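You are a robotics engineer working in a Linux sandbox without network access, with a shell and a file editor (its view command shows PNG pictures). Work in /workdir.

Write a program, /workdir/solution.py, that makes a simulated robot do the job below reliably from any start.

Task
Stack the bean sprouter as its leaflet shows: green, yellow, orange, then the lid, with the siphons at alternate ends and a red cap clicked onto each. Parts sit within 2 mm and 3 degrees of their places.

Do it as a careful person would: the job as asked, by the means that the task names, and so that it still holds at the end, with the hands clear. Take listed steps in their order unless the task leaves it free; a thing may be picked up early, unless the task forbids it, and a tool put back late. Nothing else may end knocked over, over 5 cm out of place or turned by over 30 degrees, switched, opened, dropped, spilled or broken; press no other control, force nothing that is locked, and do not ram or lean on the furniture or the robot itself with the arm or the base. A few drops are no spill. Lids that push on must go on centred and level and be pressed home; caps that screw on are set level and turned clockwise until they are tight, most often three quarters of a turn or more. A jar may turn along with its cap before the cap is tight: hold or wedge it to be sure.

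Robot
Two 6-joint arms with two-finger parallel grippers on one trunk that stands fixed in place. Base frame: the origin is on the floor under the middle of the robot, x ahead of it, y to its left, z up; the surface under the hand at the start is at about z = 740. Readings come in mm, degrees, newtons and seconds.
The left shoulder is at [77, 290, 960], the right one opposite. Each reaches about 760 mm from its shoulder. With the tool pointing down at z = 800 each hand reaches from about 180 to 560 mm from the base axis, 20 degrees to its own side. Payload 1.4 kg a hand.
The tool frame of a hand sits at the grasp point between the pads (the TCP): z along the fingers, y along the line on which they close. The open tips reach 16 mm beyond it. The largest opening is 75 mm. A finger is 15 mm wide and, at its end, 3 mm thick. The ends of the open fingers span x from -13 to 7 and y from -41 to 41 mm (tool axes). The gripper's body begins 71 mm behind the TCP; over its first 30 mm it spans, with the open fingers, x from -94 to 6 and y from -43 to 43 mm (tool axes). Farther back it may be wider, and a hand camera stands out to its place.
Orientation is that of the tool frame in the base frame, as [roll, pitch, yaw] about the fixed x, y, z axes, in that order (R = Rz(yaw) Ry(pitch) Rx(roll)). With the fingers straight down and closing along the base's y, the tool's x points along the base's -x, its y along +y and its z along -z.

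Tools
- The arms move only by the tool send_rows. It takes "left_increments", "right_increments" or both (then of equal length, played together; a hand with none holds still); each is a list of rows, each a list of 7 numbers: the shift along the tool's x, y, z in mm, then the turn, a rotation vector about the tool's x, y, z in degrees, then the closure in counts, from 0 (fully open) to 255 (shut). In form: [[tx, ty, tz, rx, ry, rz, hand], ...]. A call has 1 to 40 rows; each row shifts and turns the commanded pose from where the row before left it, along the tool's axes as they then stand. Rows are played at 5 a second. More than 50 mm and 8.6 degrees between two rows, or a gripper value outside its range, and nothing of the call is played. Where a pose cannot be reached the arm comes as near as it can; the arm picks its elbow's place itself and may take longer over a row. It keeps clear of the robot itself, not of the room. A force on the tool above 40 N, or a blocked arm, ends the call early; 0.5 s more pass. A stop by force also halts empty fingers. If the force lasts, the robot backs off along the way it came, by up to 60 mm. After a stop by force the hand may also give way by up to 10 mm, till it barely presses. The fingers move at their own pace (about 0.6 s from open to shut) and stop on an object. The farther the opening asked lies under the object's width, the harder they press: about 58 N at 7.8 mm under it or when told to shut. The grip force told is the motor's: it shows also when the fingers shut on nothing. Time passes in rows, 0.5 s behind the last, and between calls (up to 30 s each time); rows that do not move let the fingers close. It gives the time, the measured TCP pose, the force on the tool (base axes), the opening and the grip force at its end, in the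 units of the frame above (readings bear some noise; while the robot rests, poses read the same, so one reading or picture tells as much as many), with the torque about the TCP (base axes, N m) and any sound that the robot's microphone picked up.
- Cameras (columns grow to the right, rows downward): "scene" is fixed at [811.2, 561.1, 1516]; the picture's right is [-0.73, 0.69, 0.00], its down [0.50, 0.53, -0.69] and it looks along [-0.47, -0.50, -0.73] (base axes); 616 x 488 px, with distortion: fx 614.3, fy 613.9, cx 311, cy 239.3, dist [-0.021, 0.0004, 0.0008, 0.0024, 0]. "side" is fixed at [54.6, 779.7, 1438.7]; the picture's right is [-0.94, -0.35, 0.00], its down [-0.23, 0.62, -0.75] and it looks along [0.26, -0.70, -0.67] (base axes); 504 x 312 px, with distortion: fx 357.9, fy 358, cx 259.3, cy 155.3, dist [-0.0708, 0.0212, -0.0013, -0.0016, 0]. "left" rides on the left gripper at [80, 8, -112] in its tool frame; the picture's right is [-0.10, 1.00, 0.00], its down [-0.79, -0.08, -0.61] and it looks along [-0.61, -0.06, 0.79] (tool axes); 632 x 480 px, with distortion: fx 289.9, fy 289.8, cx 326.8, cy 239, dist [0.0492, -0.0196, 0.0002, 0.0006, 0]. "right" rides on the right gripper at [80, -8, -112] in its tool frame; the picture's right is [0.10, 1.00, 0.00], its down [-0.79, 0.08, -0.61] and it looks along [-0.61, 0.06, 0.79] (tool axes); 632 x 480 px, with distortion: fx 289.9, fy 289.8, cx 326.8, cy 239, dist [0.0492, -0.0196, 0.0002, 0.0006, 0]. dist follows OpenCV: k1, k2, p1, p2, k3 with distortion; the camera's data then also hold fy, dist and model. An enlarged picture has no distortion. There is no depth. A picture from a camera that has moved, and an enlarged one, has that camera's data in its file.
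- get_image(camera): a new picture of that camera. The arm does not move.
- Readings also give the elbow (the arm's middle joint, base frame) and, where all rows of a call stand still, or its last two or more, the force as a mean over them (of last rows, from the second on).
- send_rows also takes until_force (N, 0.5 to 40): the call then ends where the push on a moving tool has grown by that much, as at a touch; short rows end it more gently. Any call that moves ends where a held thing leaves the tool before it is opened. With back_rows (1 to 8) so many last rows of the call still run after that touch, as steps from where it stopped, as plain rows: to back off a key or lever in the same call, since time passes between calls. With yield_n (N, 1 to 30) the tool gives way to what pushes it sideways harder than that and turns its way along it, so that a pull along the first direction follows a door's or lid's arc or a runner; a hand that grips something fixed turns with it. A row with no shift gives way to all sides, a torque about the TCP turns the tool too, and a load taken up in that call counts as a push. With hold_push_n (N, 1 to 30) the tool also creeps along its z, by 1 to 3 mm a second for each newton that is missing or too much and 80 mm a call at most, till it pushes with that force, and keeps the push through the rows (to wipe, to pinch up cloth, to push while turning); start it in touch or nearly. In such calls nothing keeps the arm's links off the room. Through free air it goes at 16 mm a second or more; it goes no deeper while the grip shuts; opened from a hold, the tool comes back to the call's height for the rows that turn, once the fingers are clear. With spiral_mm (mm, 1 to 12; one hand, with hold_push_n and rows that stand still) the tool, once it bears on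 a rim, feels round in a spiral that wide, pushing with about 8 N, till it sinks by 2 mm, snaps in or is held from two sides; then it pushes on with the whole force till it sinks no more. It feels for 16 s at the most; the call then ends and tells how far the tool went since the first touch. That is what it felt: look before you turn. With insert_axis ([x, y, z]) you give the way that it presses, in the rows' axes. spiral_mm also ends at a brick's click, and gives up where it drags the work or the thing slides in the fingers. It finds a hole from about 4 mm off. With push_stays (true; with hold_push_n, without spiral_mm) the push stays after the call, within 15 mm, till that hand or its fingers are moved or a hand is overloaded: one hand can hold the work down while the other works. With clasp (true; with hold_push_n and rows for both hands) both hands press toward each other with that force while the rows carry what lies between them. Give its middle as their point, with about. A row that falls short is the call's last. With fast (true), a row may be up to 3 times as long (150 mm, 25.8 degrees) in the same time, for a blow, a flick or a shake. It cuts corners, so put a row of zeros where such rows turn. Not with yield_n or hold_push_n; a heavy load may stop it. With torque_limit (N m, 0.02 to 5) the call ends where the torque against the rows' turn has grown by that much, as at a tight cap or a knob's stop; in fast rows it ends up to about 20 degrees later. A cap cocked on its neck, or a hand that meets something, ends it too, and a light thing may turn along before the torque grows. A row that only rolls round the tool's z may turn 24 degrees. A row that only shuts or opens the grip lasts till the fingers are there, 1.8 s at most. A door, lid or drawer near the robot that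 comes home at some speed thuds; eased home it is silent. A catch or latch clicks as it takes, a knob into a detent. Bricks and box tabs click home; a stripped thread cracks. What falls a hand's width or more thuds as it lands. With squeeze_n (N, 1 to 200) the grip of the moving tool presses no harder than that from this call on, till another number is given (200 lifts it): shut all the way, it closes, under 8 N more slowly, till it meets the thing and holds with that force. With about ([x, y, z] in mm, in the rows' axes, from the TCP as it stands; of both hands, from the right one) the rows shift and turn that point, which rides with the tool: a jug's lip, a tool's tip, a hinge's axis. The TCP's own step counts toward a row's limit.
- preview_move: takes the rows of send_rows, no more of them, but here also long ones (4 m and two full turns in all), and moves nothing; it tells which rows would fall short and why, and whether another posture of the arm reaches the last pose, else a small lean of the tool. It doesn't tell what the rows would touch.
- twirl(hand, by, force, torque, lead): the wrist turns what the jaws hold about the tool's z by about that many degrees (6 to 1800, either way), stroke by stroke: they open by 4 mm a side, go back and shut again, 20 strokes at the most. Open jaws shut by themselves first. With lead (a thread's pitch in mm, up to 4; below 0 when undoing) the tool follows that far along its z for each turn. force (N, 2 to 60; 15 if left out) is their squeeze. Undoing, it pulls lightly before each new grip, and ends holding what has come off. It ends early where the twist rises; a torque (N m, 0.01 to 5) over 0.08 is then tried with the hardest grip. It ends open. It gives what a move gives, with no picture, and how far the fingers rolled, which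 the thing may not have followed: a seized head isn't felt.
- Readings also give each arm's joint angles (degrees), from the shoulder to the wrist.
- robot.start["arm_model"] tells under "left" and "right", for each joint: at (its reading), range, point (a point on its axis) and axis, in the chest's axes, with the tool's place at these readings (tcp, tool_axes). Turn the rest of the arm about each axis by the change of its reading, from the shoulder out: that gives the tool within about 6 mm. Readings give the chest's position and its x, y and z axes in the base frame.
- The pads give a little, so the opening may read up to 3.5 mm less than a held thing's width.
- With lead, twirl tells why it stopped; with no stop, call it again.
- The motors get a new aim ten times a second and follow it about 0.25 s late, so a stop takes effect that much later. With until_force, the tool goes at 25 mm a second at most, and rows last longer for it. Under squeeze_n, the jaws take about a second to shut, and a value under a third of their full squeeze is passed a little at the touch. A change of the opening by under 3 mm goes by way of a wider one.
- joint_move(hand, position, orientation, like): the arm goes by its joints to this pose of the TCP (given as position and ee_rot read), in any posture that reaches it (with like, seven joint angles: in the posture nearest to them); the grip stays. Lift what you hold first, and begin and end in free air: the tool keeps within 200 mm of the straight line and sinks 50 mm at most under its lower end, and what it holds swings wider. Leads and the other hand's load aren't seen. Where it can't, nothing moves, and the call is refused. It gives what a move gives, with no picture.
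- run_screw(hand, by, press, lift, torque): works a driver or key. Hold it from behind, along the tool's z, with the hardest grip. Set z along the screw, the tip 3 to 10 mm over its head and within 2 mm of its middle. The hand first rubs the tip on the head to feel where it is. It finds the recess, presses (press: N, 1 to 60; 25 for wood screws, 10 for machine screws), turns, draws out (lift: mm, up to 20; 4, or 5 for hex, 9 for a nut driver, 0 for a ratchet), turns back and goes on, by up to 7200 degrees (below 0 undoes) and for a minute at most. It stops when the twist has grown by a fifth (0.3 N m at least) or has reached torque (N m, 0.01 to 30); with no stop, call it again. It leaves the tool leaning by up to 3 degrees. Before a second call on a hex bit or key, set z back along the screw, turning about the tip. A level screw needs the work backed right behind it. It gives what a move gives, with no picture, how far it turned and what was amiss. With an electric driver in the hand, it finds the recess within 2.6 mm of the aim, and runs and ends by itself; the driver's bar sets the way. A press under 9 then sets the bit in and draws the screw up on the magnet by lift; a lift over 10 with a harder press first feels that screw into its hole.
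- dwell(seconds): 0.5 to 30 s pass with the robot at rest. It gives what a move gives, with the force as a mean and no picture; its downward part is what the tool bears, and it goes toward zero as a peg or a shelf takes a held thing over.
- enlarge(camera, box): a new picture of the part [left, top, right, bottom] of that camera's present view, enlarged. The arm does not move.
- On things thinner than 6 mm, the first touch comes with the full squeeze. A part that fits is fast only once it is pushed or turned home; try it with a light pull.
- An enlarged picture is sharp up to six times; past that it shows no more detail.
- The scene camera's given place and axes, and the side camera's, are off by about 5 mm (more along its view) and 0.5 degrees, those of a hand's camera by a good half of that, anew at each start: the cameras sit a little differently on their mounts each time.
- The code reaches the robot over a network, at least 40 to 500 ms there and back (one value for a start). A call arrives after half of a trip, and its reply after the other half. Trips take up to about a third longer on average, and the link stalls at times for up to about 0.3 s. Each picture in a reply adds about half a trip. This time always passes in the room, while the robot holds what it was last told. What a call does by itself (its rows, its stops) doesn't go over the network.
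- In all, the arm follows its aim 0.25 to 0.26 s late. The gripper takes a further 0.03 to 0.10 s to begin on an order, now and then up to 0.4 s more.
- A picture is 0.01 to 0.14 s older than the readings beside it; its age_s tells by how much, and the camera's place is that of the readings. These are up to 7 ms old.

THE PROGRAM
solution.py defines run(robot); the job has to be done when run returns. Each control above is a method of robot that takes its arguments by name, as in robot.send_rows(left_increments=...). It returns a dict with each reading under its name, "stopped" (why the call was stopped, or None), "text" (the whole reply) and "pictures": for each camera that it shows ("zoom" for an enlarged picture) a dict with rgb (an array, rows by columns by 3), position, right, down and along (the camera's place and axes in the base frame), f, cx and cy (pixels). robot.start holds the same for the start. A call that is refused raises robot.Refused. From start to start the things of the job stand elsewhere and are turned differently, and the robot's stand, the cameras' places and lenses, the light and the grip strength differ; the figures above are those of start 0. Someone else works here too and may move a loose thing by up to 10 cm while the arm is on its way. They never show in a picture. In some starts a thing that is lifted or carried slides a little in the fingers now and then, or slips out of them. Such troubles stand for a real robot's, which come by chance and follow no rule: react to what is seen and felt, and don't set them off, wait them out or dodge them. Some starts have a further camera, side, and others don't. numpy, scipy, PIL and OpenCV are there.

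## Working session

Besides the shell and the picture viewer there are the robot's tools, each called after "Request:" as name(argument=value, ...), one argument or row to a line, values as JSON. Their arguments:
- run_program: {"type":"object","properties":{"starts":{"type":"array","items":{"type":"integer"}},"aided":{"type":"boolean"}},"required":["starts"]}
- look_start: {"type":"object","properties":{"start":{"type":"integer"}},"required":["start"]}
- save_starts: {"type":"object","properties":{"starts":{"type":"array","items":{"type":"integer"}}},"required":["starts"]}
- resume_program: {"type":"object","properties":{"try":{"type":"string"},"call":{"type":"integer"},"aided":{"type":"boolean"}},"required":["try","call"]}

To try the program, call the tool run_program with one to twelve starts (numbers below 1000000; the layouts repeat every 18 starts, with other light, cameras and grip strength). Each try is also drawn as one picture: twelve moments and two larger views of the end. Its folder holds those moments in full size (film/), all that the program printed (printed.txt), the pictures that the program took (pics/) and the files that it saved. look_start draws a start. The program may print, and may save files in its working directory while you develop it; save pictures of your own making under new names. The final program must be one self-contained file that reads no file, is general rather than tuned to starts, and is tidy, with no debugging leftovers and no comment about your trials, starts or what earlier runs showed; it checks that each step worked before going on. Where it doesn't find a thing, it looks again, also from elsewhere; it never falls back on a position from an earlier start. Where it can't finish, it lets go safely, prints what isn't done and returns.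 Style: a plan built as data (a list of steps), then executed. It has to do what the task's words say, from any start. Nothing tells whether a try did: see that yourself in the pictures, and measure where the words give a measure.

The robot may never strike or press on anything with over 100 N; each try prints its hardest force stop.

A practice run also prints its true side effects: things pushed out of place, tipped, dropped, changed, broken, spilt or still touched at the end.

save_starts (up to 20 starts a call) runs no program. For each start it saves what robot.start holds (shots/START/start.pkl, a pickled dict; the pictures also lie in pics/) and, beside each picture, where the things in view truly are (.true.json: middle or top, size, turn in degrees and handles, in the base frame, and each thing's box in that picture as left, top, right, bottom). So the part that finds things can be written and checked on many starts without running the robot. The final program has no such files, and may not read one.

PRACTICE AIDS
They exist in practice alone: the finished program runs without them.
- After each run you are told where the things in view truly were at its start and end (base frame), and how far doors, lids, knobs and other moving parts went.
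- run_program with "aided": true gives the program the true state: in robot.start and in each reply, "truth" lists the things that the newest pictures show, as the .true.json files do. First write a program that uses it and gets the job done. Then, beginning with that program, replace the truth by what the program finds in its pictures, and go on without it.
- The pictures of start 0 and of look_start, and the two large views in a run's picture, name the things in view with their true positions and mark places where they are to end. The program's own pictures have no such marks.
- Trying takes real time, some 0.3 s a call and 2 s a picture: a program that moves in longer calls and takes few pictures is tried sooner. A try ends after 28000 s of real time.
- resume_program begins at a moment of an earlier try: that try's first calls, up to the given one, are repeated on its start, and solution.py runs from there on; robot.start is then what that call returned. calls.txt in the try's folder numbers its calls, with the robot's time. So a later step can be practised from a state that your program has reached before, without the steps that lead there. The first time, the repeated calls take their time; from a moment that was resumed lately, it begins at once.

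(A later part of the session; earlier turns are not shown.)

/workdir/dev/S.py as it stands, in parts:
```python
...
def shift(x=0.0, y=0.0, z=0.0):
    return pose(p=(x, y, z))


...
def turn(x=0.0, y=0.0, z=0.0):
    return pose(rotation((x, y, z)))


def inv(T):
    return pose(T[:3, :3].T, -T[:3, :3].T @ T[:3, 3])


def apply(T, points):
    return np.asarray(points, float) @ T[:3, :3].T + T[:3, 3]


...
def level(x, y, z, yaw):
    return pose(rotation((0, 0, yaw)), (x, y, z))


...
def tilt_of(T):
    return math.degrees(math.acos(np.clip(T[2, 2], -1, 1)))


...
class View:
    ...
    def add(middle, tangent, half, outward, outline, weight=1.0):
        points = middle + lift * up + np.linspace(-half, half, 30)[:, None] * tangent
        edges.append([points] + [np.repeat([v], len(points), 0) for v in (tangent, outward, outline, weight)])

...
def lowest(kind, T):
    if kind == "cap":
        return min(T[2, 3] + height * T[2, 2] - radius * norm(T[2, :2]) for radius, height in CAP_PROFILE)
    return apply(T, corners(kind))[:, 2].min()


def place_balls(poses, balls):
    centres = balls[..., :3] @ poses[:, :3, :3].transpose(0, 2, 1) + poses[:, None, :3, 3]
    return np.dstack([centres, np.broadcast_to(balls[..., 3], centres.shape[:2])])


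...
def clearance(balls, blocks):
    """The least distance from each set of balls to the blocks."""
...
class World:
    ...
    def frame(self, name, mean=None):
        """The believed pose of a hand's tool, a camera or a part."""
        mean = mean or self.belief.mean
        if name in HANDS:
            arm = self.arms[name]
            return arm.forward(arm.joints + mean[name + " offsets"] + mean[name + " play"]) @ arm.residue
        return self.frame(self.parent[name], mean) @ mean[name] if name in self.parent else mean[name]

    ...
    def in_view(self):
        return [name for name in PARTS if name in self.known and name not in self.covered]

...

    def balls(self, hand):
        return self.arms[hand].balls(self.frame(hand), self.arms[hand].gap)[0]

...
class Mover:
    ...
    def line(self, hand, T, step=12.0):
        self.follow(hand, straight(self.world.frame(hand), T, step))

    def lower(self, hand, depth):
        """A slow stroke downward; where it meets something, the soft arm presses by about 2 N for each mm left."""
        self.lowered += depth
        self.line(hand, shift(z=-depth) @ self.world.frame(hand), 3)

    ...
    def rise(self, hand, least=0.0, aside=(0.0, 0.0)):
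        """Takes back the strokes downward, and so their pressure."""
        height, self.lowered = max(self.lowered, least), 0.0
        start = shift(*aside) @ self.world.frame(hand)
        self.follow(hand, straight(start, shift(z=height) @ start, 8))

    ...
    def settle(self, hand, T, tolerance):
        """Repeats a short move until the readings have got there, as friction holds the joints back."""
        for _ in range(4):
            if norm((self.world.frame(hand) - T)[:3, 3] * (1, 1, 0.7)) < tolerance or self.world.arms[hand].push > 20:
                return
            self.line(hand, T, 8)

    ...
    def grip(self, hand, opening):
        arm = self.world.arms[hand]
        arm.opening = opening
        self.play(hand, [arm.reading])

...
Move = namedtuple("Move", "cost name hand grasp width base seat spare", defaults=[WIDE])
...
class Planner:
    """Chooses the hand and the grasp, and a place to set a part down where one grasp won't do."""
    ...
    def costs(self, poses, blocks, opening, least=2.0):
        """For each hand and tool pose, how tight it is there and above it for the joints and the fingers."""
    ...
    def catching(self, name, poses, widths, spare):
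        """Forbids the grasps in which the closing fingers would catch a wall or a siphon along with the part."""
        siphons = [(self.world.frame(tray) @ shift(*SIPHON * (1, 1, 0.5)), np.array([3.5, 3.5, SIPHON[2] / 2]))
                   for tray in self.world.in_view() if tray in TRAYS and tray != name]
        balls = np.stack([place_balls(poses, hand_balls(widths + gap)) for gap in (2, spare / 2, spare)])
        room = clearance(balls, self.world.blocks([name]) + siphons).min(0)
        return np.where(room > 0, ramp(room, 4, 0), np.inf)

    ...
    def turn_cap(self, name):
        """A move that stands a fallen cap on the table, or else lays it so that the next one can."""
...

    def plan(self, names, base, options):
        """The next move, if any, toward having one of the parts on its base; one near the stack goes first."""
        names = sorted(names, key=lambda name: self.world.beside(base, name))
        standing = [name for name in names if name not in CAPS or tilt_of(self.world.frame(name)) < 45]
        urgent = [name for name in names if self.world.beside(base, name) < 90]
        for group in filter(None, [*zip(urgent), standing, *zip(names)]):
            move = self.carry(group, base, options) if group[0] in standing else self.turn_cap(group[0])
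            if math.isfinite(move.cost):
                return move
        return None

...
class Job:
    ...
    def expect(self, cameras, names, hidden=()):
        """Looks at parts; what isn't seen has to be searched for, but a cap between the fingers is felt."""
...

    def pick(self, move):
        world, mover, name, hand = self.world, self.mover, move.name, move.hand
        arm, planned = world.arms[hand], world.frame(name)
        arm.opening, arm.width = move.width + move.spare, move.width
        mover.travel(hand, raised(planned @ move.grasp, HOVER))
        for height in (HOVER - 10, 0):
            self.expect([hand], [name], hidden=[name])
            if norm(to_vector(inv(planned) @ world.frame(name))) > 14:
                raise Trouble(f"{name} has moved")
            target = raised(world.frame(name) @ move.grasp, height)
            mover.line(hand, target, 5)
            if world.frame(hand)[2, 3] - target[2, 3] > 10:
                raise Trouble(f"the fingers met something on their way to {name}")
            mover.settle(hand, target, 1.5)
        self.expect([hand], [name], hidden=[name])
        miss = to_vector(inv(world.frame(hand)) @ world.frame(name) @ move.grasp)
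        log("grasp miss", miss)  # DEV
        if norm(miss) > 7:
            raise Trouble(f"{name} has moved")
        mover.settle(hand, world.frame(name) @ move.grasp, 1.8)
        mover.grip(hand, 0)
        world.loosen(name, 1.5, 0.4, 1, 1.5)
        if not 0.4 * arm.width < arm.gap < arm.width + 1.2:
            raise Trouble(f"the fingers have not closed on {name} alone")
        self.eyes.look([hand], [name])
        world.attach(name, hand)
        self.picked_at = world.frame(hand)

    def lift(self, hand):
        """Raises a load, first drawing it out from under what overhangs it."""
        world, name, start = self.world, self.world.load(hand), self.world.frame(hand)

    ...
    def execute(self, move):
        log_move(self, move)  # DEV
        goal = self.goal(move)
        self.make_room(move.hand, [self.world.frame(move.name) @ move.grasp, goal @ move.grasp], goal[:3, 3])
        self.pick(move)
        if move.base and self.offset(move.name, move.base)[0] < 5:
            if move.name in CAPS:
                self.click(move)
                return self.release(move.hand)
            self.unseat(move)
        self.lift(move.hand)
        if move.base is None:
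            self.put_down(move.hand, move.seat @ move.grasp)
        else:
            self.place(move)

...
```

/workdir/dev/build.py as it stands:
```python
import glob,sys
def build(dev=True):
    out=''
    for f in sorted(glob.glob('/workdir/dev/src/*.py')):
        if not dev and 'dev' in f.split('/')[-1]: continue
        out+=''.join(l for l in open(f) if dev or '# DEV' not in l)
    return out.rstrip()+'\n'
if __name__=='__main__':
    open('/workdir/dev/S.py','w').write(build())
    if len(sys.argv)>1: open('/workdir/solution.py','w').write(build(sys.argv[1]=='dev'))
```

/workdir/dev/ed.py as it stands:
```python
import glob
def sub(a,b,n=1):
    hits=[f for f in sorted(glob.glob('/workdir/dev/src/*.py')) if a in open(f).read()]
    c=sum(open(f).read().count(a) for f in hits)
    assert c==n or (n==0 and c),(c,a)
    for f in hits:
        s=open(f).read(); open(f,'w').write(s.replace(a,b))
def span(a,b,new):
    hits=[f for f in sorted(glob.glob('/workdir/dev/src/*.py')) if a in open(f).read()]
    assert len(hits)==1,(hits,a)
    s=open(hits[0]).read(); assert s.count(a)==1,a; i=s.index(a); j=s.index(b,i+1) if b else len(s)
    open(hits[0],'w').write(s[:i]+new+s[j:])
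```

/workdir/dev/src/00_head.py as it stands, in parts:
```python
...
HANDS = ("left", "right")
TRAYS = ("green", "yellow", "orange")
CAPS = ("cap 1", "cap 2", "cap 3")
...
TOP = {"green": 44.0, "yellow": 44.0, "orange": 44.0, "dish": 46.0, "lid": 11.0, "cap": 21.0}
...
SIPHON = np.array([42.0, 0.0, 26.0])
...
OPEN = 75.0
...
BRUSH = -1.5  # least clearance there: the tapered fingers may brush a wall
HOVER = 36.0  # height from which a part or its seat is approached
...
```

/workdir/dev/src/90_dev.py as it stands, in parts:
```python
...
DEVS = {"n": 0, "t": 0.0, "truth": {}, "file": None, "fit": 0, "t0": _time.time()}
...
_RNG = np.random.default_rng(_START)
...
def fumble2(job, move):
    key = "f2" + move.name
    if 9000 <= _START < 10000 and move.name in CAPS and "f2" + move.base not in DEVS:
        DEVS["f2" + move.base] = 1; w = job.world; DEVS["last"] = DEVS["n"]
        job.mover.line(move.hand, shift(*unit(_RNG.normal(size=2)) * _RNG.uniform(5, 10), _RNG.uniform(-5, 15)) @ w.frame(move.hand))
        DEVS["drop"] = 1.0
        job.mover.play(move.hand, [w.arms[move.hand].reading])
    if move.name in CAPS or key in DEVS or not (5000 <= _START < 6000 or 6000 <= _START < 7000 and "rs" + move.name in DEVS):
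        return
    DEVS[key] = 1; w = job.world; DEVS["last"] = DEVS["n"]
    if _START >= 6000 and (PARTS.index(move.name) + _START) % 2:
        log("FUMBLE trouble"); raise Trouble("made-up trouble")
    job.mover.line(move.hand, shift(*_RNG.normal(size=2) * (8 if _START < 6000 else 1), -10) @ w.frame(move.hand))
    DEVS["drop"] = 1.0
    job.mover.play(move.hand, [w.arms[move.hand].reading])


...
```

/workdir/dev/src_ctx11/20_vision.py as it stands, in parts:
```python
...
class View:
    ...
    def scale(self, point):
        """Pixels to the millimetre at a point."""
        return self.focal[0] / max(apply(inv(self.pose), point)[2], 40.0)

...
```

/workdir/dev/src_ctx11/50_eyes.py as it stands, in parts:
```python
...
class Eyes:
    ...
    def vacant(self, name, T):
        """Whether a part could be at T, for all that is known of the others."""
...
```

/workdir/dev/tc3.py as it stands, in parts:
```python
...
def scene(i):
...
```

```bash
cd /workdir/dev && W=200 ./lg 56_9007 392 402 "route|watch|preview|leaflet"; sed -n 1,192p src/50_eyes.py | grep -v DEV
```

```text
392 rows left 18 [548.7 -81 875.2] F [4.1 -1.9 -0.1] gap 33.4 
393 fit#924 left cap sup 0.73 seen 0.90 sur 1.5 sc 7.1 d [-3.5 2.5 -3.5 0.5 0.5 0.1] true [545 -94 834] -180 tilt 88 err [16 10.5 2.8]
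393 fit#925 left cap sup 1.00 seen 0.62 sur 0.2 sc 7.1 d [0 0 0 0.1 0.1 0] true [545 -94 834] -180 tilt 88 err [18.5 13.9 -0.6]
393 loosened left offsets left cap 2
393 fit#926 left cap sup 1.00 seen 0.63 sur 0.2 sc 7.1 d [0 0 0 0.1 0.1 0] true [545 -94 834] -180 tilt 88 err [18.6 13.9 -0.6]
393 loosened vote 0.15
394 rows left 2 [545.9 -86.5 870.7] F [-3.2 2.5 0] gap 33.4 
395 fit#927 left cap sup 1.00 seen 0.40 sur 0.5 sc 7.4 d [0.7 0.6 0.8 0 0 0.2] true [545 -94 834] -180 tilt 88 err [17.9 14.7 -1.3]
396 rows left 6 [545.8 -87.1 849.8] F [0.8 -0.1 0.9] gap 33.4 
397 rows left 1 [545.1 -86.8 844.7] F [2.5 -0.7 -0.3] gap 33.4 
401 fit#928 scene cap sup 0.36 seen 0.70 sur 2.8 sc 3.3 d [4 0.4 0.2 0 -0.1 0] true [545 -94 834] -180 tilt 88 err [18.1 14.1 -4.6]
401 fit#929 scene cap sup 0.42 seen 0.73 sur 0.4 sc 3.3 d [2.4 1.1 -0.1 1.6 -0.1 0] true [545 -94 834] -180 tilt 88 err [17.8 13.8 -3]
402 fit#930 left yellow sup 0.15 seen 0.52 sur 3.6 sc 2.6 d [-0.9 0.1 2.4 -0.7 0.8 0.3] true [505 -66 836] -15 tilt 0 err [16.5 11.7 1.7]
402 fit#931 left yellow sup 0.42 seen 0.54 sur 3.8 sc 2.5 d [3.1 -3.8 4.2 -3.8 -0.4 -1.4] true [505 -66 836] -15 tilt 0 err [19.4 8.3 3.5]
402 fit#932 left yellow sup 0.55 seen 0.50 sur 3.7 sc 2.6 d [-3.1 0.1 3.8 -3.8 -0.3 -0.5] true [505 -66 836] -15 tilt 0 err [14.3 13.5 3.1]
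402 PRINT cap onto yellow: cap 2 not seen where expected

# ------------------------------------------------------------------ looking

Sight = namedtuple("Sight", "view name piece", defaults=[None])
STANDING = spread(40, 40, 0.2, 0.15, 0.15, 15)
FALLEN = spread(20, 20, 15, 8, 8, 10)


def verdict(fit):
    """Whether a fit shows the part about where it is believed to be; None if too little is in view."""
    if fit.seen > 0.14 and fit.support > 0.6 and fit.surprise < 5:
        return True
    return False if fit.seen > 0.5 else None


def convincing(name, fit):
    """Whether a fit is good enough to know a part by; two sides of the plain lid would fit any pale corner."""
    if name == "lid" and fit.support * fit.seen < 0.62:
        return False
    return fit.support > (0.72 if name in TRAYS else 0.77) and fit.seen > 0.45 and fit.surprise < 5


def agreement(fits):
    return sum((fit.support - 0.02 * min(fit.surprise, 10)) * min(fit.seen, 0.5) for fit in fits)


class Eyes:
    """Takes pictures and brings the world up to date with them."""

    def __init__(self, robot, world):
        self.robot, self.world = robot, world
        self.surveyed = False
        self.leaflet_score = 0.73
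        self.lenses = {camera: View(picture) for camera, picture in robot.start["pictures"].items()}
        self.fixed = tuple(camera for camera in self.lenses if camera not in HANDS)

    def take(self, camera, points=None):
        """A new view, enlarged about the points if they are given; None if they are out of the picture."""
        lens = self.lenses[camera]
        lens.pose = self.world.frame(camera + " camera")
        low, high = np.zeros(2), lens.size
        if points is not None:
            pixels = lens.project(points)
            low, high = np.maximum(pixels.min(0), 0), np.minimum(pixels.max(0), lens.size)
            if (high - low < 4).any():
                return None
        share = max(((high - low + 8) / lens.size).max(), 1 / 6)
        if share > 0.7:
            reply = self.robot.get_image(camera=camera)
        else:
            size = share * lens.size
            corner = np.clip((low + high - size) / 2, 0, lens.size - size)
            reply = self.robot.enlarge(camera=camera, box=[int(value) for value in (*corner, *(corner + size))])
        self.world.listen(reply)
        view = View(reply["pictures"].get("zoom") or reply["pictures"][camera], camera)
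        view.pose = lens.pose
        if camera in HANDS:
            for hull in finger_hulls(self.world.arms[camera].gap):
                view.hide(apply(self.world.frame(camera), hull), 1.0)
        return view

    def all_cameras(self, hand):
        return (hand, other(hand)) + self.fixed

    def around(self, name, T=None):
        T = self.world.frame(name) if T is None else T
        return apply(T, corners(kind_of(name), 10))

    def find_fingers(self, hand):
        """Learns how the hand's camera sits from where it sees the open fingers."""
        view = self.take(hand)
        view.hidden[:] = 0
        T = self.world.frame(hand)
        fit = fit_pose(view, "fingers", T, self.doubt(view, hand), T, 8)
        if fit.support > 0.7:
            self.accept(view, hand, fit)

    def noise(self, view, name):
        """What even a good fit is off by; a picture tells least about the distance."""
        depth = 0.005 * apply(inv(self.world.frame(name)), view.pose[:3, 3])
        return spread(0.12, 0.12, 0.2, 0.15, 0.15, 0.08) + np.pad(np.outer(depth, depth), (0, 3))

    def doubt(self, view, name):
        return self.world.belief.doubt(*self.world.relation(view.camera + " camera", name)) + self.noise(view, name)

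    def arms_before(self, view):
        """Balls that amply cover the arms which may be in a camera's way."""
        return np.vstack([self.world.balls(hand) for hand in HANDS if hand != view.camera]) * (1, 1, 1, 1.2)

    def match(self, view, name, start=None, reach=None, slack=0.0, piece=None):
        """Fits a part, or a piece of it, leaving out what the other parts and the arms hide."""
        world = self.world
        view.pose, guess = world.frame(view.camera + " camera"), world.frame(name)
        doubt = self.doubt(view, name) + slack
        reach = reach or min(1.5 + 2.5 * math.sqrt(np.trace(doubt[:3, :3])), 22)
        blocks = world.blocks([] if piece else [name], not piece and name not in CAPS)[world.leaflet is None:]
        return fit_pose(view, piece or kind_of(name), guess, doubt, guess if start is None else start, reach,
                        blocks, self.arms_before(view), (name in world.base_of, name in world.covered))

    def accept(self, view, name, fit):
        relation = self.world.relation(view.camera + " camera", name)
        self.world.belief.update(*relation, inv(view.pose) @ fit.pose, fit.information, self.noise(view, name))
        view.pose = self.world.frame(view.camera + " camera")

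    def review(self, sights):
        """Fits each sight in turn and takes in the good fits."""
        fits = []
        for view, name, piece in sights:
            fits.append(self.match(view, name, piece=piece))
            if verdict(fits[-1]):
                self.accept(view, name, fits[-1])
        return fits

    def explain(self, view, name, fit):
        """Tries whether a fit is poor because an arm has given way or the part has shifted; if so, takes that in."""
        world, chosen = self.world, {}
        function, names = world.relation(view.camera + " camera", name)
        arms = {source: spread(*world.GIVE) for source in names if source.endswith("offsets")}
        shifted = {name: world.nudge(name)}
        held_cap = name in CAPS and name in world.parent
        if fit.seen < 0.2 or (arms and held_cap):
            return False
        for slack in [arms] * bool(arms) + [{**arms, **shifted}]:
            if fit.support < 0.85 or fit.surprise > 4:
                freer = self.match(view, name, slack=world.belief.effect(function, slack))
                needed = max((fit.support + 0.1) * (fit.surprise < 4), 0.8 if held_cap else 0.68)
                if verdict(freer) and freer.seen > 0.3 and freer.support > needed:
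                    fit, chosen = freer, slack
        for source, covariance in chosen.items():
            world.belief.loosen(source, covariance)
        if chosen:
            self.accept(view, name, fit)
        return bool(chosen)

    def reconsider(self, sights, fits):
        """Where several cameras contradict each other, tries a fresh start that begins with the fixed ones."""
        world, before = self.world, copy.deepcopy(self.world.belief)
        names = {sight.name for sight in sights}
        if len({sight.view.camera for sight in sights}) < 2 or names & world.covered:
            return fits
        for hand in {sight.view.camera for sight in sights}.intersection(HANDS):
            world.belief.loosen(hand + " offsets", spread(*world.GIVE))
        for name in names.difference(CAPS):
            world.belief.loosen(name, world.nudge(name))
        self.review(sorted(sights, key=lambda sight: sight.view.camera in HANDS))
        second = self.review(sights)
        if agreement(second) > agreement(fits) + 0.1:
            return second
        world.belief = before
        return fits

    def track(self, sights):
        """For each part sighted: whether some view shows it where it is believed to be, or None if none can tell."""
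        world = self.world
        sights = [sight for sight in sights
                  if sight.view and (sight.name not in CAPS or sight.view.scale(world.frame(sight.name)[:3, 3]) > 1)]
        fits = self.review(sights)
        for i, (view, name, piece) in enumerate(sights):
            before = copy.deepcopy(world.belief)
            if not piece and name not in world.covered and self.explain(view, name, fits[i]):
                second = self.review(sights)
                if agreement(second) > agreement(fits):
                    fits = second
                else:
                    world.belief = before
        if {verdict(fit) for sight, fit in zip(sights, fits) if not sight.piece} >= {True, False}:
            fits = self.reconsider(sights, fits)
        verdicts = [(sight.piece or sight.name, verdict(fit)) for sight, fit in zip(sights, fits)]
        return {name: next((seen for seen in (True, False) if (name, seen) in verdicts), None) for name in PARTS}

    def look(self, cameras, names):
        """Tracks parts in enlarged pictures."""
        caps, boxes = [name for name in names if name in CAPS], [name for name in names if name not in CAPS]
        sights = []
        for camera in cameras:
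            if boxes:
                view = self.take(camera, np.vstack([self.around(name) for name in boxes]))
                sights += [Sight(view, name) for name in boxes]
            for cap in caps:
                view = self.take(camera, np.vstack([self.around(cap), self.around(cap) - (0, 0, 12)]))
                sights.append(Sight(view, cap))
                sights += [Sight(view, name, "siphon") for name in boxes if cap in self.world.parent]
        return self.track(sights)

    def aimed(self, view):
        """Whether it is known well enough which way the camera looks."""
        doubt = self.world.belief.doubt(*self.world.relation(None, view.camera + " camera"))
        return np.trace(doubt[3:5, 3:5]) < 2.5
```

```bash
cd /workdir/dev && grep -n "carried" src/*.py | head; python3 - <<'EOF'
from ed import sub
sub('''        siphons = [(self.world.frame(tray) @ shift(*SIPHON * (1, 1, 0.5)), np.array([3.5, 3.5, SIPHON[2] / 2]))
                   for tray in self.world.in_view() if tray in TRAYS and tray != name]
''','')
sub('self.world.blocks([name]) + siphons).min(0)','self.world.blocks([name]) + self.world.siphons(name)).min(0)')
sub('''    def balls(self, hand):
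''','''    def siphons(self, without):
        return [(self.frame(name) @ shift(*SIPHON * (1, 1, 0.5)), np.array([3.5, 3.5, SIPHON[2] / 2]))
                for name in self.in_view() if name in TRAYS and name != without]

    def balls(self, hand):
''')
sub('''    def plan(self, names, base, options):
''','''    def sweep(self, name):
        """A move in which the shut fingertips draw a fallen cap out of a corner where no grasp gets at it."""
        T, blocks = self.world.frame(name), self.world.blocks([name])
        x, y, z = apply(T, (0, 0, TOP["cap"] / 2))
        headings = np.array([level(x, y, 2 * z - lowest("cap", T), yaw) for yaw in range(0, 360, 15)])
        tracks = place_balls(headings, np.array([(10, 0, 0, 0), (20, 0, 0, 2), (30, 0, 4, 8)]))
        way = shift(*30 * headings[np.argmax(clearance(tracks, blocks + self.world.siphons(name))), :3, 0])
        poses = np.vstack([headings @ turn(y=180 - lean) @ shift(1, 0, -16) for lean in range(-36, 37, 12)])
        total = self.costs(poses, blocks, 0, BRUSH) + self.costs(way @ poses, blocks, 0) + 30 * poses[:, 2, 2]
        hand, best = np.unravel_index(np.argmin(total), total.shape)
        return Move(total[hand, best], name, HANDS[hand], inv(T) @ poses[best], 0, None, way @ T, 0)

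    def plan(self, names, base, options):
''')
sub('''            if math.isfinite(move.cost):
                return move
''','''            if math.isinf(move.cost) and move.name in self.world.carried.intersection(CAPS):
                move = self.sweep(move.name)
            if math.isfinite(move.cost):
                return move
''')
sub('''    def pick(self, move):
        world, mover, name, hand = self.world, self.mover, move.name, move.hand
        arm, planned''','''    def reach(self, move):
        """Brings the fingers to a part by sight."""
        world, mover, name, hand = self.world, self.mover, move.name, move.hand
        arm, planned''')
sub('''            mover.settle(hand, target, 1.5)
        self.expect([hand], [name], hidden=[name])
''','''            mover.settle(hand, target, 1.5)

    def sweep(self, move):
        """Presses lightly on a cap and draws it along."""
        way = move.seat @ inv(self.world.frame(move.name))
        self.reach(move)
        self.mover.lower(move.hand, 4)
        self.mover.line(move.hand, way @ self.world.frame(move.hand), 3)
        self.mover.rise(move.hand, HOVER + 8)
        self.mover.grip(move.hand, OPEN / 2)
        self.world.known.discard(move.name)

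    def pick(self, move):
        world, mover, name, hand = self.world, self.mover, move.name, move.hand
        arm = world.arms[hand]
        self.reach(move)
        self.expect([hand], [name], hidden=[name])
''')
sub('''        self.pick(move)
        if move.base and''','''        if not move.width:
            return self.sweep(move)
        self.pick(move)
        if move.base and''')
sub('''_RNG.uniform(5, 10), _RNG.uniform(-5, 15)) @ w.frame(move.hand))
''','''_RNG.uniform(5, 10), _RNG.uniform(-5, 15)) @ w.frame(move.hand))
        DEVS["nograsp"] = _START >= 9500
''')
open('src/90_dev.py','a').write('''

_turn_cap = Planner.turn_cap
Planner.turn_cap = lambda self, name: _turn_cap(self, name)._replace(cost=np.inf) if DEVS.pop("nograsp", 0) else _turn_cap(self, name)
''')
EOF
python3 build.py dev; cat > tc4.py <<'EOF'
from tc3 import *
for i in (22,24,110,111,124,145,148,151,162,163,167):
    w,p,L=scene(i); w.carried.add('cap 1'); m=p.sweep('cap 1'); B=w.frame('cap 1')@inv(L); tool=w.frame('cap 1')@m.grasp
    room=clearance(w.arms[m.hand].balls(tool,0),w.blocks(['cap 1']))[0]
    w.belief.mean['cap 1']=m.seat
    print(i,apply(L,(0,0,10.5))[:2].round(),apply(inv(B)@m.seat,(0,0,10.5)).round(),round(m.cost,1),'lean',round(180-tilt_of(tool)),'room',round(room,1),round(p.turn_cap('cap 1').cost,1))
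EOF
OMP_NUM_THREADS=1 python3 tc4.py
```

```text
src/40_belief.py:92:        self.carried = set()  # parts that have been lifted, and so may have fallen
src/40_belief.py:151:            self.carried.add(name)
src/50_eyes.py:200:        for name in world.carried.difference(CAPS, world.known, world.base_of):
src/80_job.py:30:            for camera, name in itertools.product(hands + self.eyes.fixed, self.world.carried.difference(CAPS)):
22 [59. 43.] [33. 27. 19.] -26.2 lean 0 room 2.4 16.8
24 [ 54. -41.] [ 30. -23.  19.] -21.4 lean 36 room 5.0 10.7
110 [47. 44.] [22. 27. 19.] -19.2 lean 24 room 2.2 15.2
111 [61. 35.] [32. 28. 19.] -27.1 lean 0 room 3.8 17.4
124 [-64. -38.] [-35. -29.  19.] -20.9 lean 24 room 2.4 12.0
145 [ 61. -30.] [ 32. -23.  19.] -21.4 lean 36 room 4.6 9.9
148 [-59. -33.] [-29. -32.  19.] -24.3 lean 24 room 4.7 21.2
151 [ 60. -26.] [ 30. -26.  19.] -24.1 lean 12 room 4.7 18.5
162 [-63.  37.] [-48.  11.  19.] -25.5 lean 12 room 2.2 21.6
163 [-62. -37.] [-34. -28.  19.] -23.3 lean 12 room 3.1 14.5
167 [-60. -36.] [-49.  -9.  19.] -27.4 lean 0 room 4.4 21.6
```

```bash
cd /workdir/dev && python3 - <<'EOF'
from ed import sub
sub('+ 30 * poses[:, 2, 2]','+ 30 * (1 + poses[:, 2, 2])')
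sub('''        self.mover.grip(move.hand, OPEN / 2)
''','')
EOF
python3 build.py dev
```

```text
(no output)
```

Request:
run_program(
  starts=[9003,9006,9501,9502],
  aided=true,
)

```text
start 9003: the program ran to its end; ended at 955 s after 868 calls; force stops 0; side effects: none; picture: runs/057_start9003/film.png
truly, at the start (base frame, mm): sprouter drip dish middle [431.0, 76.0, 763.0], turned 92.0 degrees; green seed tray middle [273.0, 393.0, 762.0], turned 43.0 degrees; yellow seed tray middle [443.0, -117.0, 762.0], turned 73.0 degrees; orange seed tray middle [520.0, 419.0, 762.0], turned -157.0 degrees; sprouter lid middle [296.0, -115.0, 756.0], turned -89.0 degrees; siphon cap middle [272.0, 204.0, 750.0], turned 0.0 degrees; siphon cap middle [241.0, 164.0, 750.0], turned -29.0 degrees; siphon cap middle [304.0, 18.0, 750.0], turned 106.0 degrees; cone disc middle [264.0, -325.0, 771.0], turned -90.0 degrees; cone disc middle [354.0, -325.0, 771.0], turned -90.0 degrees; sprouter leaflet middle [671.0, 80.0, 873.0], turned -85.0 degrees; red sealing ring middle [454.0, -320.0, 761.0], turned -90.0 degrees; cone disc middle [264.0, -420.0, 771.0], turned -90.0 degrees; cone disc middle [354.0, -420.0, 771.0], turned -90.0 degrees; drying board middle [364.0, -420.0, 760.0], turned -90.0 degrees
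truly, at the end (base frame, mm): sprouter drip dish middle [431.0, 76.0, 763.0], turned 92.0 degrees; green seed tray middle [431.0, 76.0, 800.0], turned -88.0 degrees; yellow seed tray middle [431.0, 77.0, 836.0], turned 92.0 degrees; orange seed tray middle [431.0, 76.0, 872.0], turned -88.0 degrees; sprouter lid middle [432.0, 76.0, 902.0], turned -88.0 degrees; siphon cap middle [433.0, 34.0, 801.0], turned 99.0 degrees; sprouter leaflet middle [671.0, 80.0, 873.0], turned -85.0 degrees; cone disc middle [354.0, -325.0, 771.0], turned -90.0 degrees; cone disc middle [264.0, -325.0, 771.0], turned -90.0 degrees; red sealing ring middle [454.0, -320.0, 761.0], turned -90.0 degrees
green on dish: 0.3 mm and 0.3 degrees off
cap onto green: cap 1 has left the fingers
cap on green: clicked
yellow on green: 0.5 mm and 0.0 degrees off
cap onto yellow: cap 2 has left the fingers
cap on yellow: clicked
orange on yellow: 0.4 mm and 0.1 degrees off
cap onto orange: cap 3 has left the fingers
cap on orange: clicked
lid on orange: 0.8 mm and 0.0 degrees off
The sprouter is stacked.

start 9006: the program ran to its end; ended at 1117 s after 1210 calls; force stops 0; side effects: none; picture: runs/057_start9006/film.png
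truly, at the start (base frame, mm): sprouter drip dish middle [533.0, 99.0, 763.0], turned -159.0 degrees; green seed tray middle [382.0, 299.0, 762.0], turned 79.0 degrees; yellow seed tray middle [572.0, -232.0, 762.0], turned 26.0 degrees; orange seed tray middle [608.0, 293.0, 762.0], turned -17.0 degrees; sprouter lid middle [383.0, -233.0, 756.0], turned 82.0 degrees; siphon cap middle [416.0, 16.0, 750.0], turned -111.0 degrees; siphon cap middle [459.0, -65.0, 750.0], turned 95.0 degrees; siphon cap middle [506.0, -59.0, 750.0], turned -46.0 degrees; cone disc middle [364.0, -425.0, 771.0], turned -90.0 degrees; cone disc middle [454.0, -425.0, 771.0], turned -90.0 degrees; cone disc middle [364.0, -520.0, 771.0], turned -90.0 degrees; red sealing ring middle [554.0, -420.0, 761.0], turned -90.0 degrees; cone disc middle [454.0, -520.0, 771.0], turned -90.0 degrees; drying board middle [464.0, -520.0, 760.0], turned -90.0 degrees; drum hood middle [554.0, -520.0, 777.0], turned -90.0 degrees; cone disc middle [364.0, -615.0, 771.0], turned -90.0 degrees
truly, at the end (base frame, mm): sprouter drip dish middle [533.0, 100.0, 763.0], turned -159.0 degrees; green seed tray middle [533.0, 100.0, 800.0], turned -159.0 degrees; yellow seed tray middle [534.0, 99.0, 836.0], turned 21.0 degrees; orange seed tray middle [534.0, 99.0, 872.0], turned -160.0 degrees; sprouter lid middle [534.0, 99.0, 902.0], turned -160.0 degrees; sprouter leaflet middle [775.0, -13.0, 873.0], turned -89.0 degrees; cone disc middle [454.0, -425.0, 771.0], turned -90.0 degrees; red sealing ring middle [554.0, -420.0, 761.0], turned -90.0 degrees; cone disc middle [364.0, -425.0, 771.0], turned -90.0 degrees
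green on dish: 0.3 mm and 0.1 degrees off
cap onto green: cap 1 has left the fingers
cap onto green: cap 1 has left the fingers
cap on green: clicked
yellow on green: 0.3 mm and 0.2 degrees off
cap onto yellow: cap 3 has left the fingers
cap on yellow: clicked
orange on yellow: 0.3 mm and 0.0 degrees off
cap onto orange: cap 3 has left the fingers
cap onto orange: cap 3 has moved
cap onto orange: cap 3 has moved
cap onto orange: cap 3 not seen where expected
cap on orange: clicked
lid on orange: 1.2 mm and 0.2 degrees off
The sprouter is stacked.

start 9501: the program crashed; ended at 519 s after 552 calls; force stops 0; side effects: none; picture: runs/057_start9501/film.png
truly, at the start (base frame, mm): sprouter drip dish middle [452.0, 57.0, 763.0], turned 1.0 degrees; green seed tray middle [307.0, 257.0, 762.0], turned -97.0 degrees; yellow seed tray middle [512.0, -161.0, 762.0], turned -120.0 degrees; orange seed tray middle [472.0, 301.0, 762.0], turned 108.0 degrees; sprouter lid middle [314.0, -252.0, 756.0], turned 81.0 degrees; siphon cap middle [307.0, 27.0, 750.0], turned -160.0 degrees; siphon cap middle [289.0, 87.0, 750.0], turned -161.0 degrees; siphon cap middle [333.0, -43.0, 750.0], turned -3.0 degrees; cone disc middle [354.0, -425.0, 771.0], turned -90.0 degrees; cone disc middle [264.0, -425.0, 771.0], turned -90.0 degrees; red sealing ring middle [454.0, -420.0, 761.0], turned -90.0 degrees; cone disc middle [354.0, -520.0, 771.0], turned -90.0 degrees; cone disc middle [264.0, -520.0, 771.0], turned -90.0 degrees; drying board middle [364.0, -520.0, 760.0], turned -90.0 degrees; drum hood middle [454.0, -520.0, 777.0], turned -90.0 degrees; sprouter leaflet middle [716.0, 71.0, 873.0], turned -91.0 degrees
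truly, at the end (base frame, mm): sprouter drip dish middle [452.0, 57.0, 763.0], turned 1.0 degrees; green seed tray middle [451.0, 57.0, 800.0], turned 1.0 degrees; yellow seed tray middle [451.0, 57.0, 836.0], turned -179.0 degrees; orange seed tray middle [452.0, 57.0, 872.0], turned 1.0 degrees; sprouter lid middle [314.0, -252.0, 756.0], turned 81.0 degrees; siphon cap middle [464.0, 36.0, 834.0], turned 99.0 degrees; siphon cap middle [409.0, 56.0, 837.0], turned -39.0 degrees; sprouter leaflet middle [716.0, 71.0, 873.0], turned -91.0 degrees; cone disc middle [354.0, -425.0, 771.0], turned -90.0 degrees; red sealing ring middle [454.0, -420.0, 761.0], turned -90.0 degrees; cone disc middle [264.0, -425.0, 771.0], turned -90.0 degrees; drum hood middle [454.0, -520.0, 777.0], turned -90.0 degrees; cone disc middle [354.0, -520.0, 771.0], turned -90.0 degrees
green on dish: 0.2 mm and 0.0 degrees off
cap onto green: cap 3 has left the fingers
cap on green: clicked
yellow on green: 0.5 mm and 0.1 degrees off
cap onto yellow: cap 2 has left the fingers
cap onto yellow: cap 2 not seen where expected
cap onto yellow: cap 2 not seen where expected
cap on yellow: clicked
orange on yellow: 0.7 mm and 0.1 degrees off
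Traceback (most recent call last):
  File "solution.py", line 2129, in run
    print(f"{step.part} on {step.base}: {job.perform(step)}")
                                         ~~~~~~~~~~~^^^^^^
  File "solution.py", line 2067, in perform
    self.assemble(step)
    ~~~~~~~~~~~~~^^^^^^
  File "solution.py", line 2095, in assemble
    self.attempt(step, names)
    ~~~~~~~~~~~~^^^^^^^^^^^^^
  File "solution.py", line 2036, in attempt
    move = self.planner.plan([name for name in names if name in self.world.known], step.base, options)
  File "solution.py", line 1679, in plan
    move = self.carry(group, base, options) if group[0] in standing else self.turn_cap(group[0])
                                                                         ~~~~~~~~~~~~~^^^^^^^^^^
  File "solution.py", line 2295, in <lambda>
    Planner.turn_cap = lambda self, name: _turn_cap(self, name)._replace(cost=np.inf) if DEVS.pop("nograsp", 0) else _turn_cap(self, name)
                                                                                                                     ~~~~~~~~~^^^^^^^^^^^^
  File "solution.py", line 1629, in turn_cap
    places = self.free_places(name)[:, :3, 3] + (0, 0, 11)
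             ~~~~~~~~~~~~~~~~^^^^^^
  File "solution.py", line 1623, in free_places
    return places[clearance(place_balls(places, part_balls(kind)), blocks) > 10]
                            ~~~~~~~~~~~^^^^^^^^^^^^^^^^^^^^^^^^^^
  File "solution.py", line 669, in place_balls
    centres = balls[..., :3] @ poses[:, :3, :3].transpose(0, 2, 1) + poses[:, None, :3, 3]
                               ~~~~~^^^^^^^^^^^
IndexError: too many indices for array: array is 1-dimensional, but 3 were indexed

start 9502: the program ran to its end; ended at 1085 s after 1040 calls; force stops 0; side effects: none; picture: runs/057_start9502/film.png
truly, at the start (base frame, mm): sprouter drip dish middle [385.0, 158.0, 763.0], turned -2.0 degrees; green seed tray middle [251.0, 314.0, 762.0], turned -87.0 degrees; yellow seed tray middle [459.0, -17.0, 762.0], turned 99.0 degrees; orange seed tray middle [507.0, 369.0, 762.0], turned 91.0 degrees; sprouter lid middle [258.0, -40.0, 756.0], turned -86.0 degrees; siphon cap middle [276.0, 99.0, 750.0], turned -22.0 degrees; siphon cap middle [207.0, 120.0, 750.0], turned -8.0 degrees; siphon cap middle [282.0, 180.0, 750.0], turned -170.0 degrees; cone disc middle [354.0, -325.0, 771.0], turned -90.0 degrees; cone disc middle [264.0, -325.0, 771.0], turned -90.0 degrees; red sealing ring middle [454.0, -320.0, 761.0], turned -90.0 degrees; sprouter leaflet middle [659.0, 38.0, 873.0], turned -93.0 degrees; cone disc middle [354.0, -420.0, 771.0], turned -90.0 degrees; cone disc middle [264.0, -420.0, 771.0], turned -90.0 degrees; drying board middle [364.0, -420.0, 760.0], turned -90.0 degrees; drum hood middle [454.0, -420.0, 777.0], turned -90.0 degrees
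truly, at the end (base frame, mm): sprouter drip dish middle [385.0, 158.0, 763.0], turned -2.0 degrees; green seed tray middle [385.0, 158.0, 800.0], turned -2.0 degrees; yellow seed tray middle [386.0, 158.0, 836.0], turned 178.0 degrees; orange seed tray middle [385.0, 158.0, 872.0], turned -2.0 degrees; sprouter lid middle [385.0, 157.0, 902.0], turned -2.0 degrees; siphon cap middle [427.0, 156.0, 873.0], turned -39.0 degrees; sprouter leaflet middle [659.0, 38.0, 873.0], turned -93.0 degrees; cone disc middle [264.0, -325.0, 771.0], turned -90.0 degrees; cone disc middle [354.0, -325.0, 771.0], turned -90.0 degrees; red sealing ring middle [454.0, -320.0, 761.0], turned -90.0 degrees
green on dish: 0.2 mm and 0.1 degrees off
cap onto green: cap 1 has left the fingers
cap on green: clicked
yellow on green: 0.7 mm and 0.1 degrees off
cap onto yellow: cap 2 has left the fingers
cap on yellow: clicked
orange on yellow: 0.1 mm and 0.2 degrees off
cap onto orange: cap 2 not seen where expected
cap onto orange: cap 2 has left the fingers
cap on orange: clicked
lid on orange: 0.3 mm and 0.1 degrees off
The sprouter is stacked.
```

```bash
cd /workdir/dev && W=250 ./lg 57_9501 0 900 "fit#|  rows|route|watch|preview|leaflet|loosened| miss |enter|stack|sits|reconsid" | grep -A22 "onto yellow: cap . has left"; ./lg 57_9501 545 900 "route" | grep cap | tail -8;  for s in 9003 9006 9501 9502; do W=250 ./lg 57_$s | grep -E "MOVE cap.*None|cap rests" | sed -E 's/cap rests.*true/true/; s/ q .* to / to /; s/ off.*//; s/ err.*//; s/base None grasp [^l]*//' | tr '\n' ';'; echo; done
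```

```text
345 PRINT cap onto yellow: cap 2 has left the fingers
350 cap rests [(90 152 [0.93 0 0 1.12]) (90 152 [0.93 0 0 0.97]) (90 -28 [0.62 0 0.09 0.75]) (90 -28 [0.62 0 0.09 0.75])] true [462 25 834] 62 tilt 88 err [-0.8 2.9 -1]
352 MOVE cap 2 left cost 1.8 base None grasp [-23.9 -2.3 11] lean 87 q [25 48 68 62 78 100] [23 42 78 58 78 98] to [455.5 48.9 833] off [0.1 0.3 -0.3 1 1.8 -0.2]
373 cap rests [(90 -171 [0.89 0.26 0.56 0.31]) (90 -171 [0.89 0.24 0.58 0.31]) (0 -28 [0.56 0.16 0.32 0.38]) (90 9 [0.45 0.21 0.54 0.21])] true [454 35 838] 79 tilt 134 err [2.7 3.9 -7.5]
373 MOVE cap 2 left cost 16.4 base None grasp [-14.2 0 15] lean 57 q [39 35 92 29 114 43] [57 65 68 44 125 -94] to [443.4 -33.8 742.2] off [0.1 0.6 -1 1.5 1.7 0.1]
383 PRINT cap onto yellow: cap 2 not seen where expected
400 missing {'cap 2'}
408 missing {'cap 2'}
415 cap rests [(90 -171 [0.88 0 0.75 0.3]) (90 -171 [0.86 0 0.75 0.3]) (0 -37 [0.73 0 0.22 0.37]) (90 9 [0.46 0 0.46 0.25])] true [454 35 838] 79 tilt 134 err [2.6 3.9 -7.5]
417 missing set()
417 MOVE cap 2 right cost 13.1 base None grasp [-12 0 18.3] lean 57 q [46 49 69 46 119 57] [17 66 67 56 56 74] to [442.2 -45.8 739.9] off [-0.1 0.1 -0.6 0.6 -0.9 -1.6]
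429 PRINT cap onto yellow: cap 2 not seen where expected
435 cap rests [(90 86 [0.55]) (0 89 [0.47]) (90 44 [0.33]) (90 -94 [0.32])] true [454 35 838] 79 tilt 134 err [-184.8 -853.5 -90.1]
437 MOVE cap 1 left cost 1.5 base yellow grasp [-0.4 1.4 23] lean 0 q [47 34 114 32 90 -28] [29 40 80 60 90 75] to [407.4 59.6 826.1] off [0.1 0 -0.3 1 1.4 -0.1]
489 PRINT cap on yellow: clicked
492 MOVE orange left cost 1.4 base yellow grasp [-73.5 2.9 36.6] lean 10 q [8 47 85 39 94 25] [39 30 87 57 82 -50] to [449.9 60.4 850.3] off [0 0.4 -0.3 1 1.7 -0.1]
545 PRINT orange on yellow: 0.7 mm and 0.1 degrees off
106 true [470 24 798] -17 tilt 88;108 MOVE cap 1 left cost 3.5 lean 100 to [471.2 58.3 796.3];128 true [465 32 798] 164 tilt 88;130 MOVE cap 1 left cost 28 lean 90 to [340.3 110.7 750.5];162 true [324 115 748] 57 tilt 88;164 MOVE cap 1 right cost 14.4 lean 90 to [301.1 104.8 751];201 true [291 97 748] -3 tilt 89;203 MOVE cap 1 left cost 2.6 lean 50 to [327.2 108.7 739.8];234 true [315 105 750] -97 tilt 0;379 true [449 109 834] -118 tilt 90;381 MOVE cap 2 left cost 18.1 lean 110 to [321.3 175.9 750.1];413 true [317 186 748] -25 tilt 88;415 MOVE cap 2 left cost 2.2 lean 54 to [323.1 174.4 739.9];448 true [310 175 750] -88 tilt 0;685 true [415 46 870] 59 tilt 89;687 MOVE cap 3 left cost 13.3 lean 57 to [361.6 63.7 742.1];730 true [348 65 750] -83 tilt 0;
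117 true [479 85 798] 97 tilt 89;119 MOVE cap 1 left cost 23 lean 90 to [399.8 45.6 750.9];155 true [389 60 748] 30 tilt 89;158 MOVE cap 1 left cost 2.8 lean 50 to [404.3 71 739.9];210 true [394 74 750] -56 tilt 0;240 true [395 72 750] -57 tilt 0;398 true [600 92 836] 83 tilt 180;400 MOVE cap 3 left cost 43.9 lean 140 to [406.8 204.6 753.1];452 true [402 212 748] -29 tilt 88;682 MOVE cap 3 left cost 2.6 lean 54 to [406.6 202.7 739.9];717 true [393 207 750] -157 tilt 0;758 true [498 107 870] 172 tilt 89;760 MOVE cap 3 right cost 8.7 lean 50 to [434.3 62.7 739.8];791 MOVE cap 3 right cost 10.3 lean 50 to [433.6 62 739.8];816 MOVE cap 3 right cost 12.2 lean 50 to [434.2 62.8 739.8];886 true [499 107 870] 172 tilt 89;886 MOVE cap 3 right cost 18.9 lean 52 to [432.2 58.2 740.2];930 true [425 66 750] -141 tilt 180;932 MOVE cap 3 left cost 15 lean 144 to [378.7 41.3 753.2];963 true [379 42 748] 33 tilt 89;965 MOVE cap 3 right cost 2.4 lean 54 to [380.3 45.8 739.9];999 true [372 45 750] -115 tilt 0;
116 true [482 37 798] -24 tilt 89;122 MOVE cap 3 left cost 1.4 lean 90 to [458.6 62.5 797];140 true [473 41 798] -21 tilt 89;142 MOVE cap 3 right cost 9.4 lean 57 to [326.2 -24.7 740.2];181 true [330 -32 750] -124 tilt 0;350 true [462 25 834] 62 tilt 88;352 MOVE cap 2 left cost 1.8 lean 87 to [455.5 48.9 833];373 true [454 35 838] 79 tilt 134;373 MOVE cap 2 left cost 16.4 lean 57 to [443.4 -33.8 742.2];415 true [454 35 838] 79 tilt 134;417 MOVE cap 2 right cost 13.1 lean 57 to [442.2 -45.8 739.9];435 true [454 35 838] 79 tilt 134;
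130 MOVE cap 2 left cost 7.1 lean 20 to [361.5 55.8 740];160 true [357 54 750] -169 tilt 0;201 true [433 121 800] 25 tilt 0;203 MOVE cap 1 left cost 1.3 lean 0 to [410.9 138.1 792];220 true [420 130 798] 75 tilt 90;222 MOVE cap 1 left cost 0.8 lean 90 to [403 129.4 798.5];240 true [416 128 798] 76 tilt 88;242 MOVE cap 1 left cost 10.4 lean 57 to [355.4 255.6 740.2];277 true [353 254 750] 155 tilt 0;428 true [339 128 834] 121 tilt 89;430 MOVE cap 2 left cost 0.9 lean 90 to [382.1 135.8 832.5];449 true [345 127 834] 120 tilt 89;451 MOVE cap 2 left cost 23 lean 110 to [367.1 -33.5 750];483 true [353 -41 748] 120 tilt 88;634 MOVE cap 2 right cost 1.9 lean 50 to [367.2 -33.4 739.8];650 true [349 -103 748] 153 tilt 89;651 MOVE cap 2 right cost 3 lean 50 to [386.4 -40.6 739.9];682 true [385 -46 750] 92 tilt 0;722 true [423 134 870] 169 tilt 90;724 MOVE cap 2 left cost 1 lean 90 to [399.1 140.5 869];746 true [420 132 870] 165 tilt 88;748 MOVE cap 2 right cost 12.1 lean 57 to [399.2 75.3 742.2];854 true [399 70 750] 7 tilt 0;
```

```bash
cd /workdir/dev && sed -n 312,330p src/50_eyes.py; grep -n "def cap_rests" -A8 src/20_vision.py; python3 - <<'EOF'
from ed import sub
sub('way = shift(*30 * headings','way = shift(*18 * headings')
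sub('self.mover.lower(move.hand, 4)','self.mover.lower(move.hand, 3)')
sub('''            if not (90 < area / view.scale(foot) ** 2 < 700 and self.vacant(name, shift(*foot))):
''','''            if self.surveyed and norm(foot[:2] - near) > 400:
                return
            if not (90 < area / view.scale(foot) ** 2 < 700 and self.vacant(name, shift(*foot))):
''')
sub('''    except job.troubles as trouble:
        print(f"Giving up: {trouble}")
''','''    except Exception as trouble:
        import traceback; traceback.print_exc()  # DEV
        print(f"Giving up: {trouble}")
''')
sub('''        DEVS["nograsp"] = _START >= 9500
''','''        DEVS["nograsp"] = 9500 <= _START < 9700
        if _START >= 9700:
            to = apply(w.frame(move.base), (61, _RNG.choice((-41, 41)), 48))
            for _ in range(3):
                job.mover.line(move.hand, shift(*(to - w.frame(move.name)[:3, 3])) @ w.frame(move.hand))
''')
EOF
python3 build.py dev
```

```text
            self.accept(close, name, self.try_cap(close, name, poses[0]))
            world.known.add(name)
            return
        if former is not None:
            world.belief.mean[name] = former

    def try_cap(self, view, name, guess):
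        self.world.belief.set(name, guess, 0.0)
        self.world.loosen(name, 20, 0.2 if guess[2, 3] < TABLE + 0.1 else 0.5, 0.3, 20 * norm(guess[2, :2]))
        return self.match(view, name, guess, 5)

    def cap_likeness(self, view, name, guess):
        """How well a view bears out a cap's pose: by its outline and, where that faces the camera, its hole."""
        fit = self.try_cap(view, name, guess)
        facing = ramp(-unit(apply(inv(fit.pose), view.pose[:3, 3]))[2], 0.25, 0.5)
        return fit.seen * fit.support * (1 + facing * np.clip(2 * (hole_contrast(view, fit.pose) - 0.25), -0.4, 0.4))
147:def cap_rests():
148-    """The ways in which a cap may rest on a point: upright, on its head, on its side."""
149-    lying = [level(0, 0, CAP_RADIUS, yaw) @ turn(y=90) @ shift(z=-TOP["cap"] / 2) for yaw in range(0, 360, 45)]
150-    return [pose(), shift(z=TOP["cap"]) @ turn(y=180)] + lying
151-
152-
153-def box_rests():
154-    """Ways in which a fallen tray or lid may be propped up on other things."""
155-    tilts = [(0, 0, 0), *(14 * RING[::3]), *(27 * RING)]
```

```bash
cd /workdir/dev && python3 - <<'EOF'
from ed import sub
sub('''near) > 400:
                return
''','''near) > 400:
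                break
''')
EOF
python3 build.py dev
```

```text
(no output)
```

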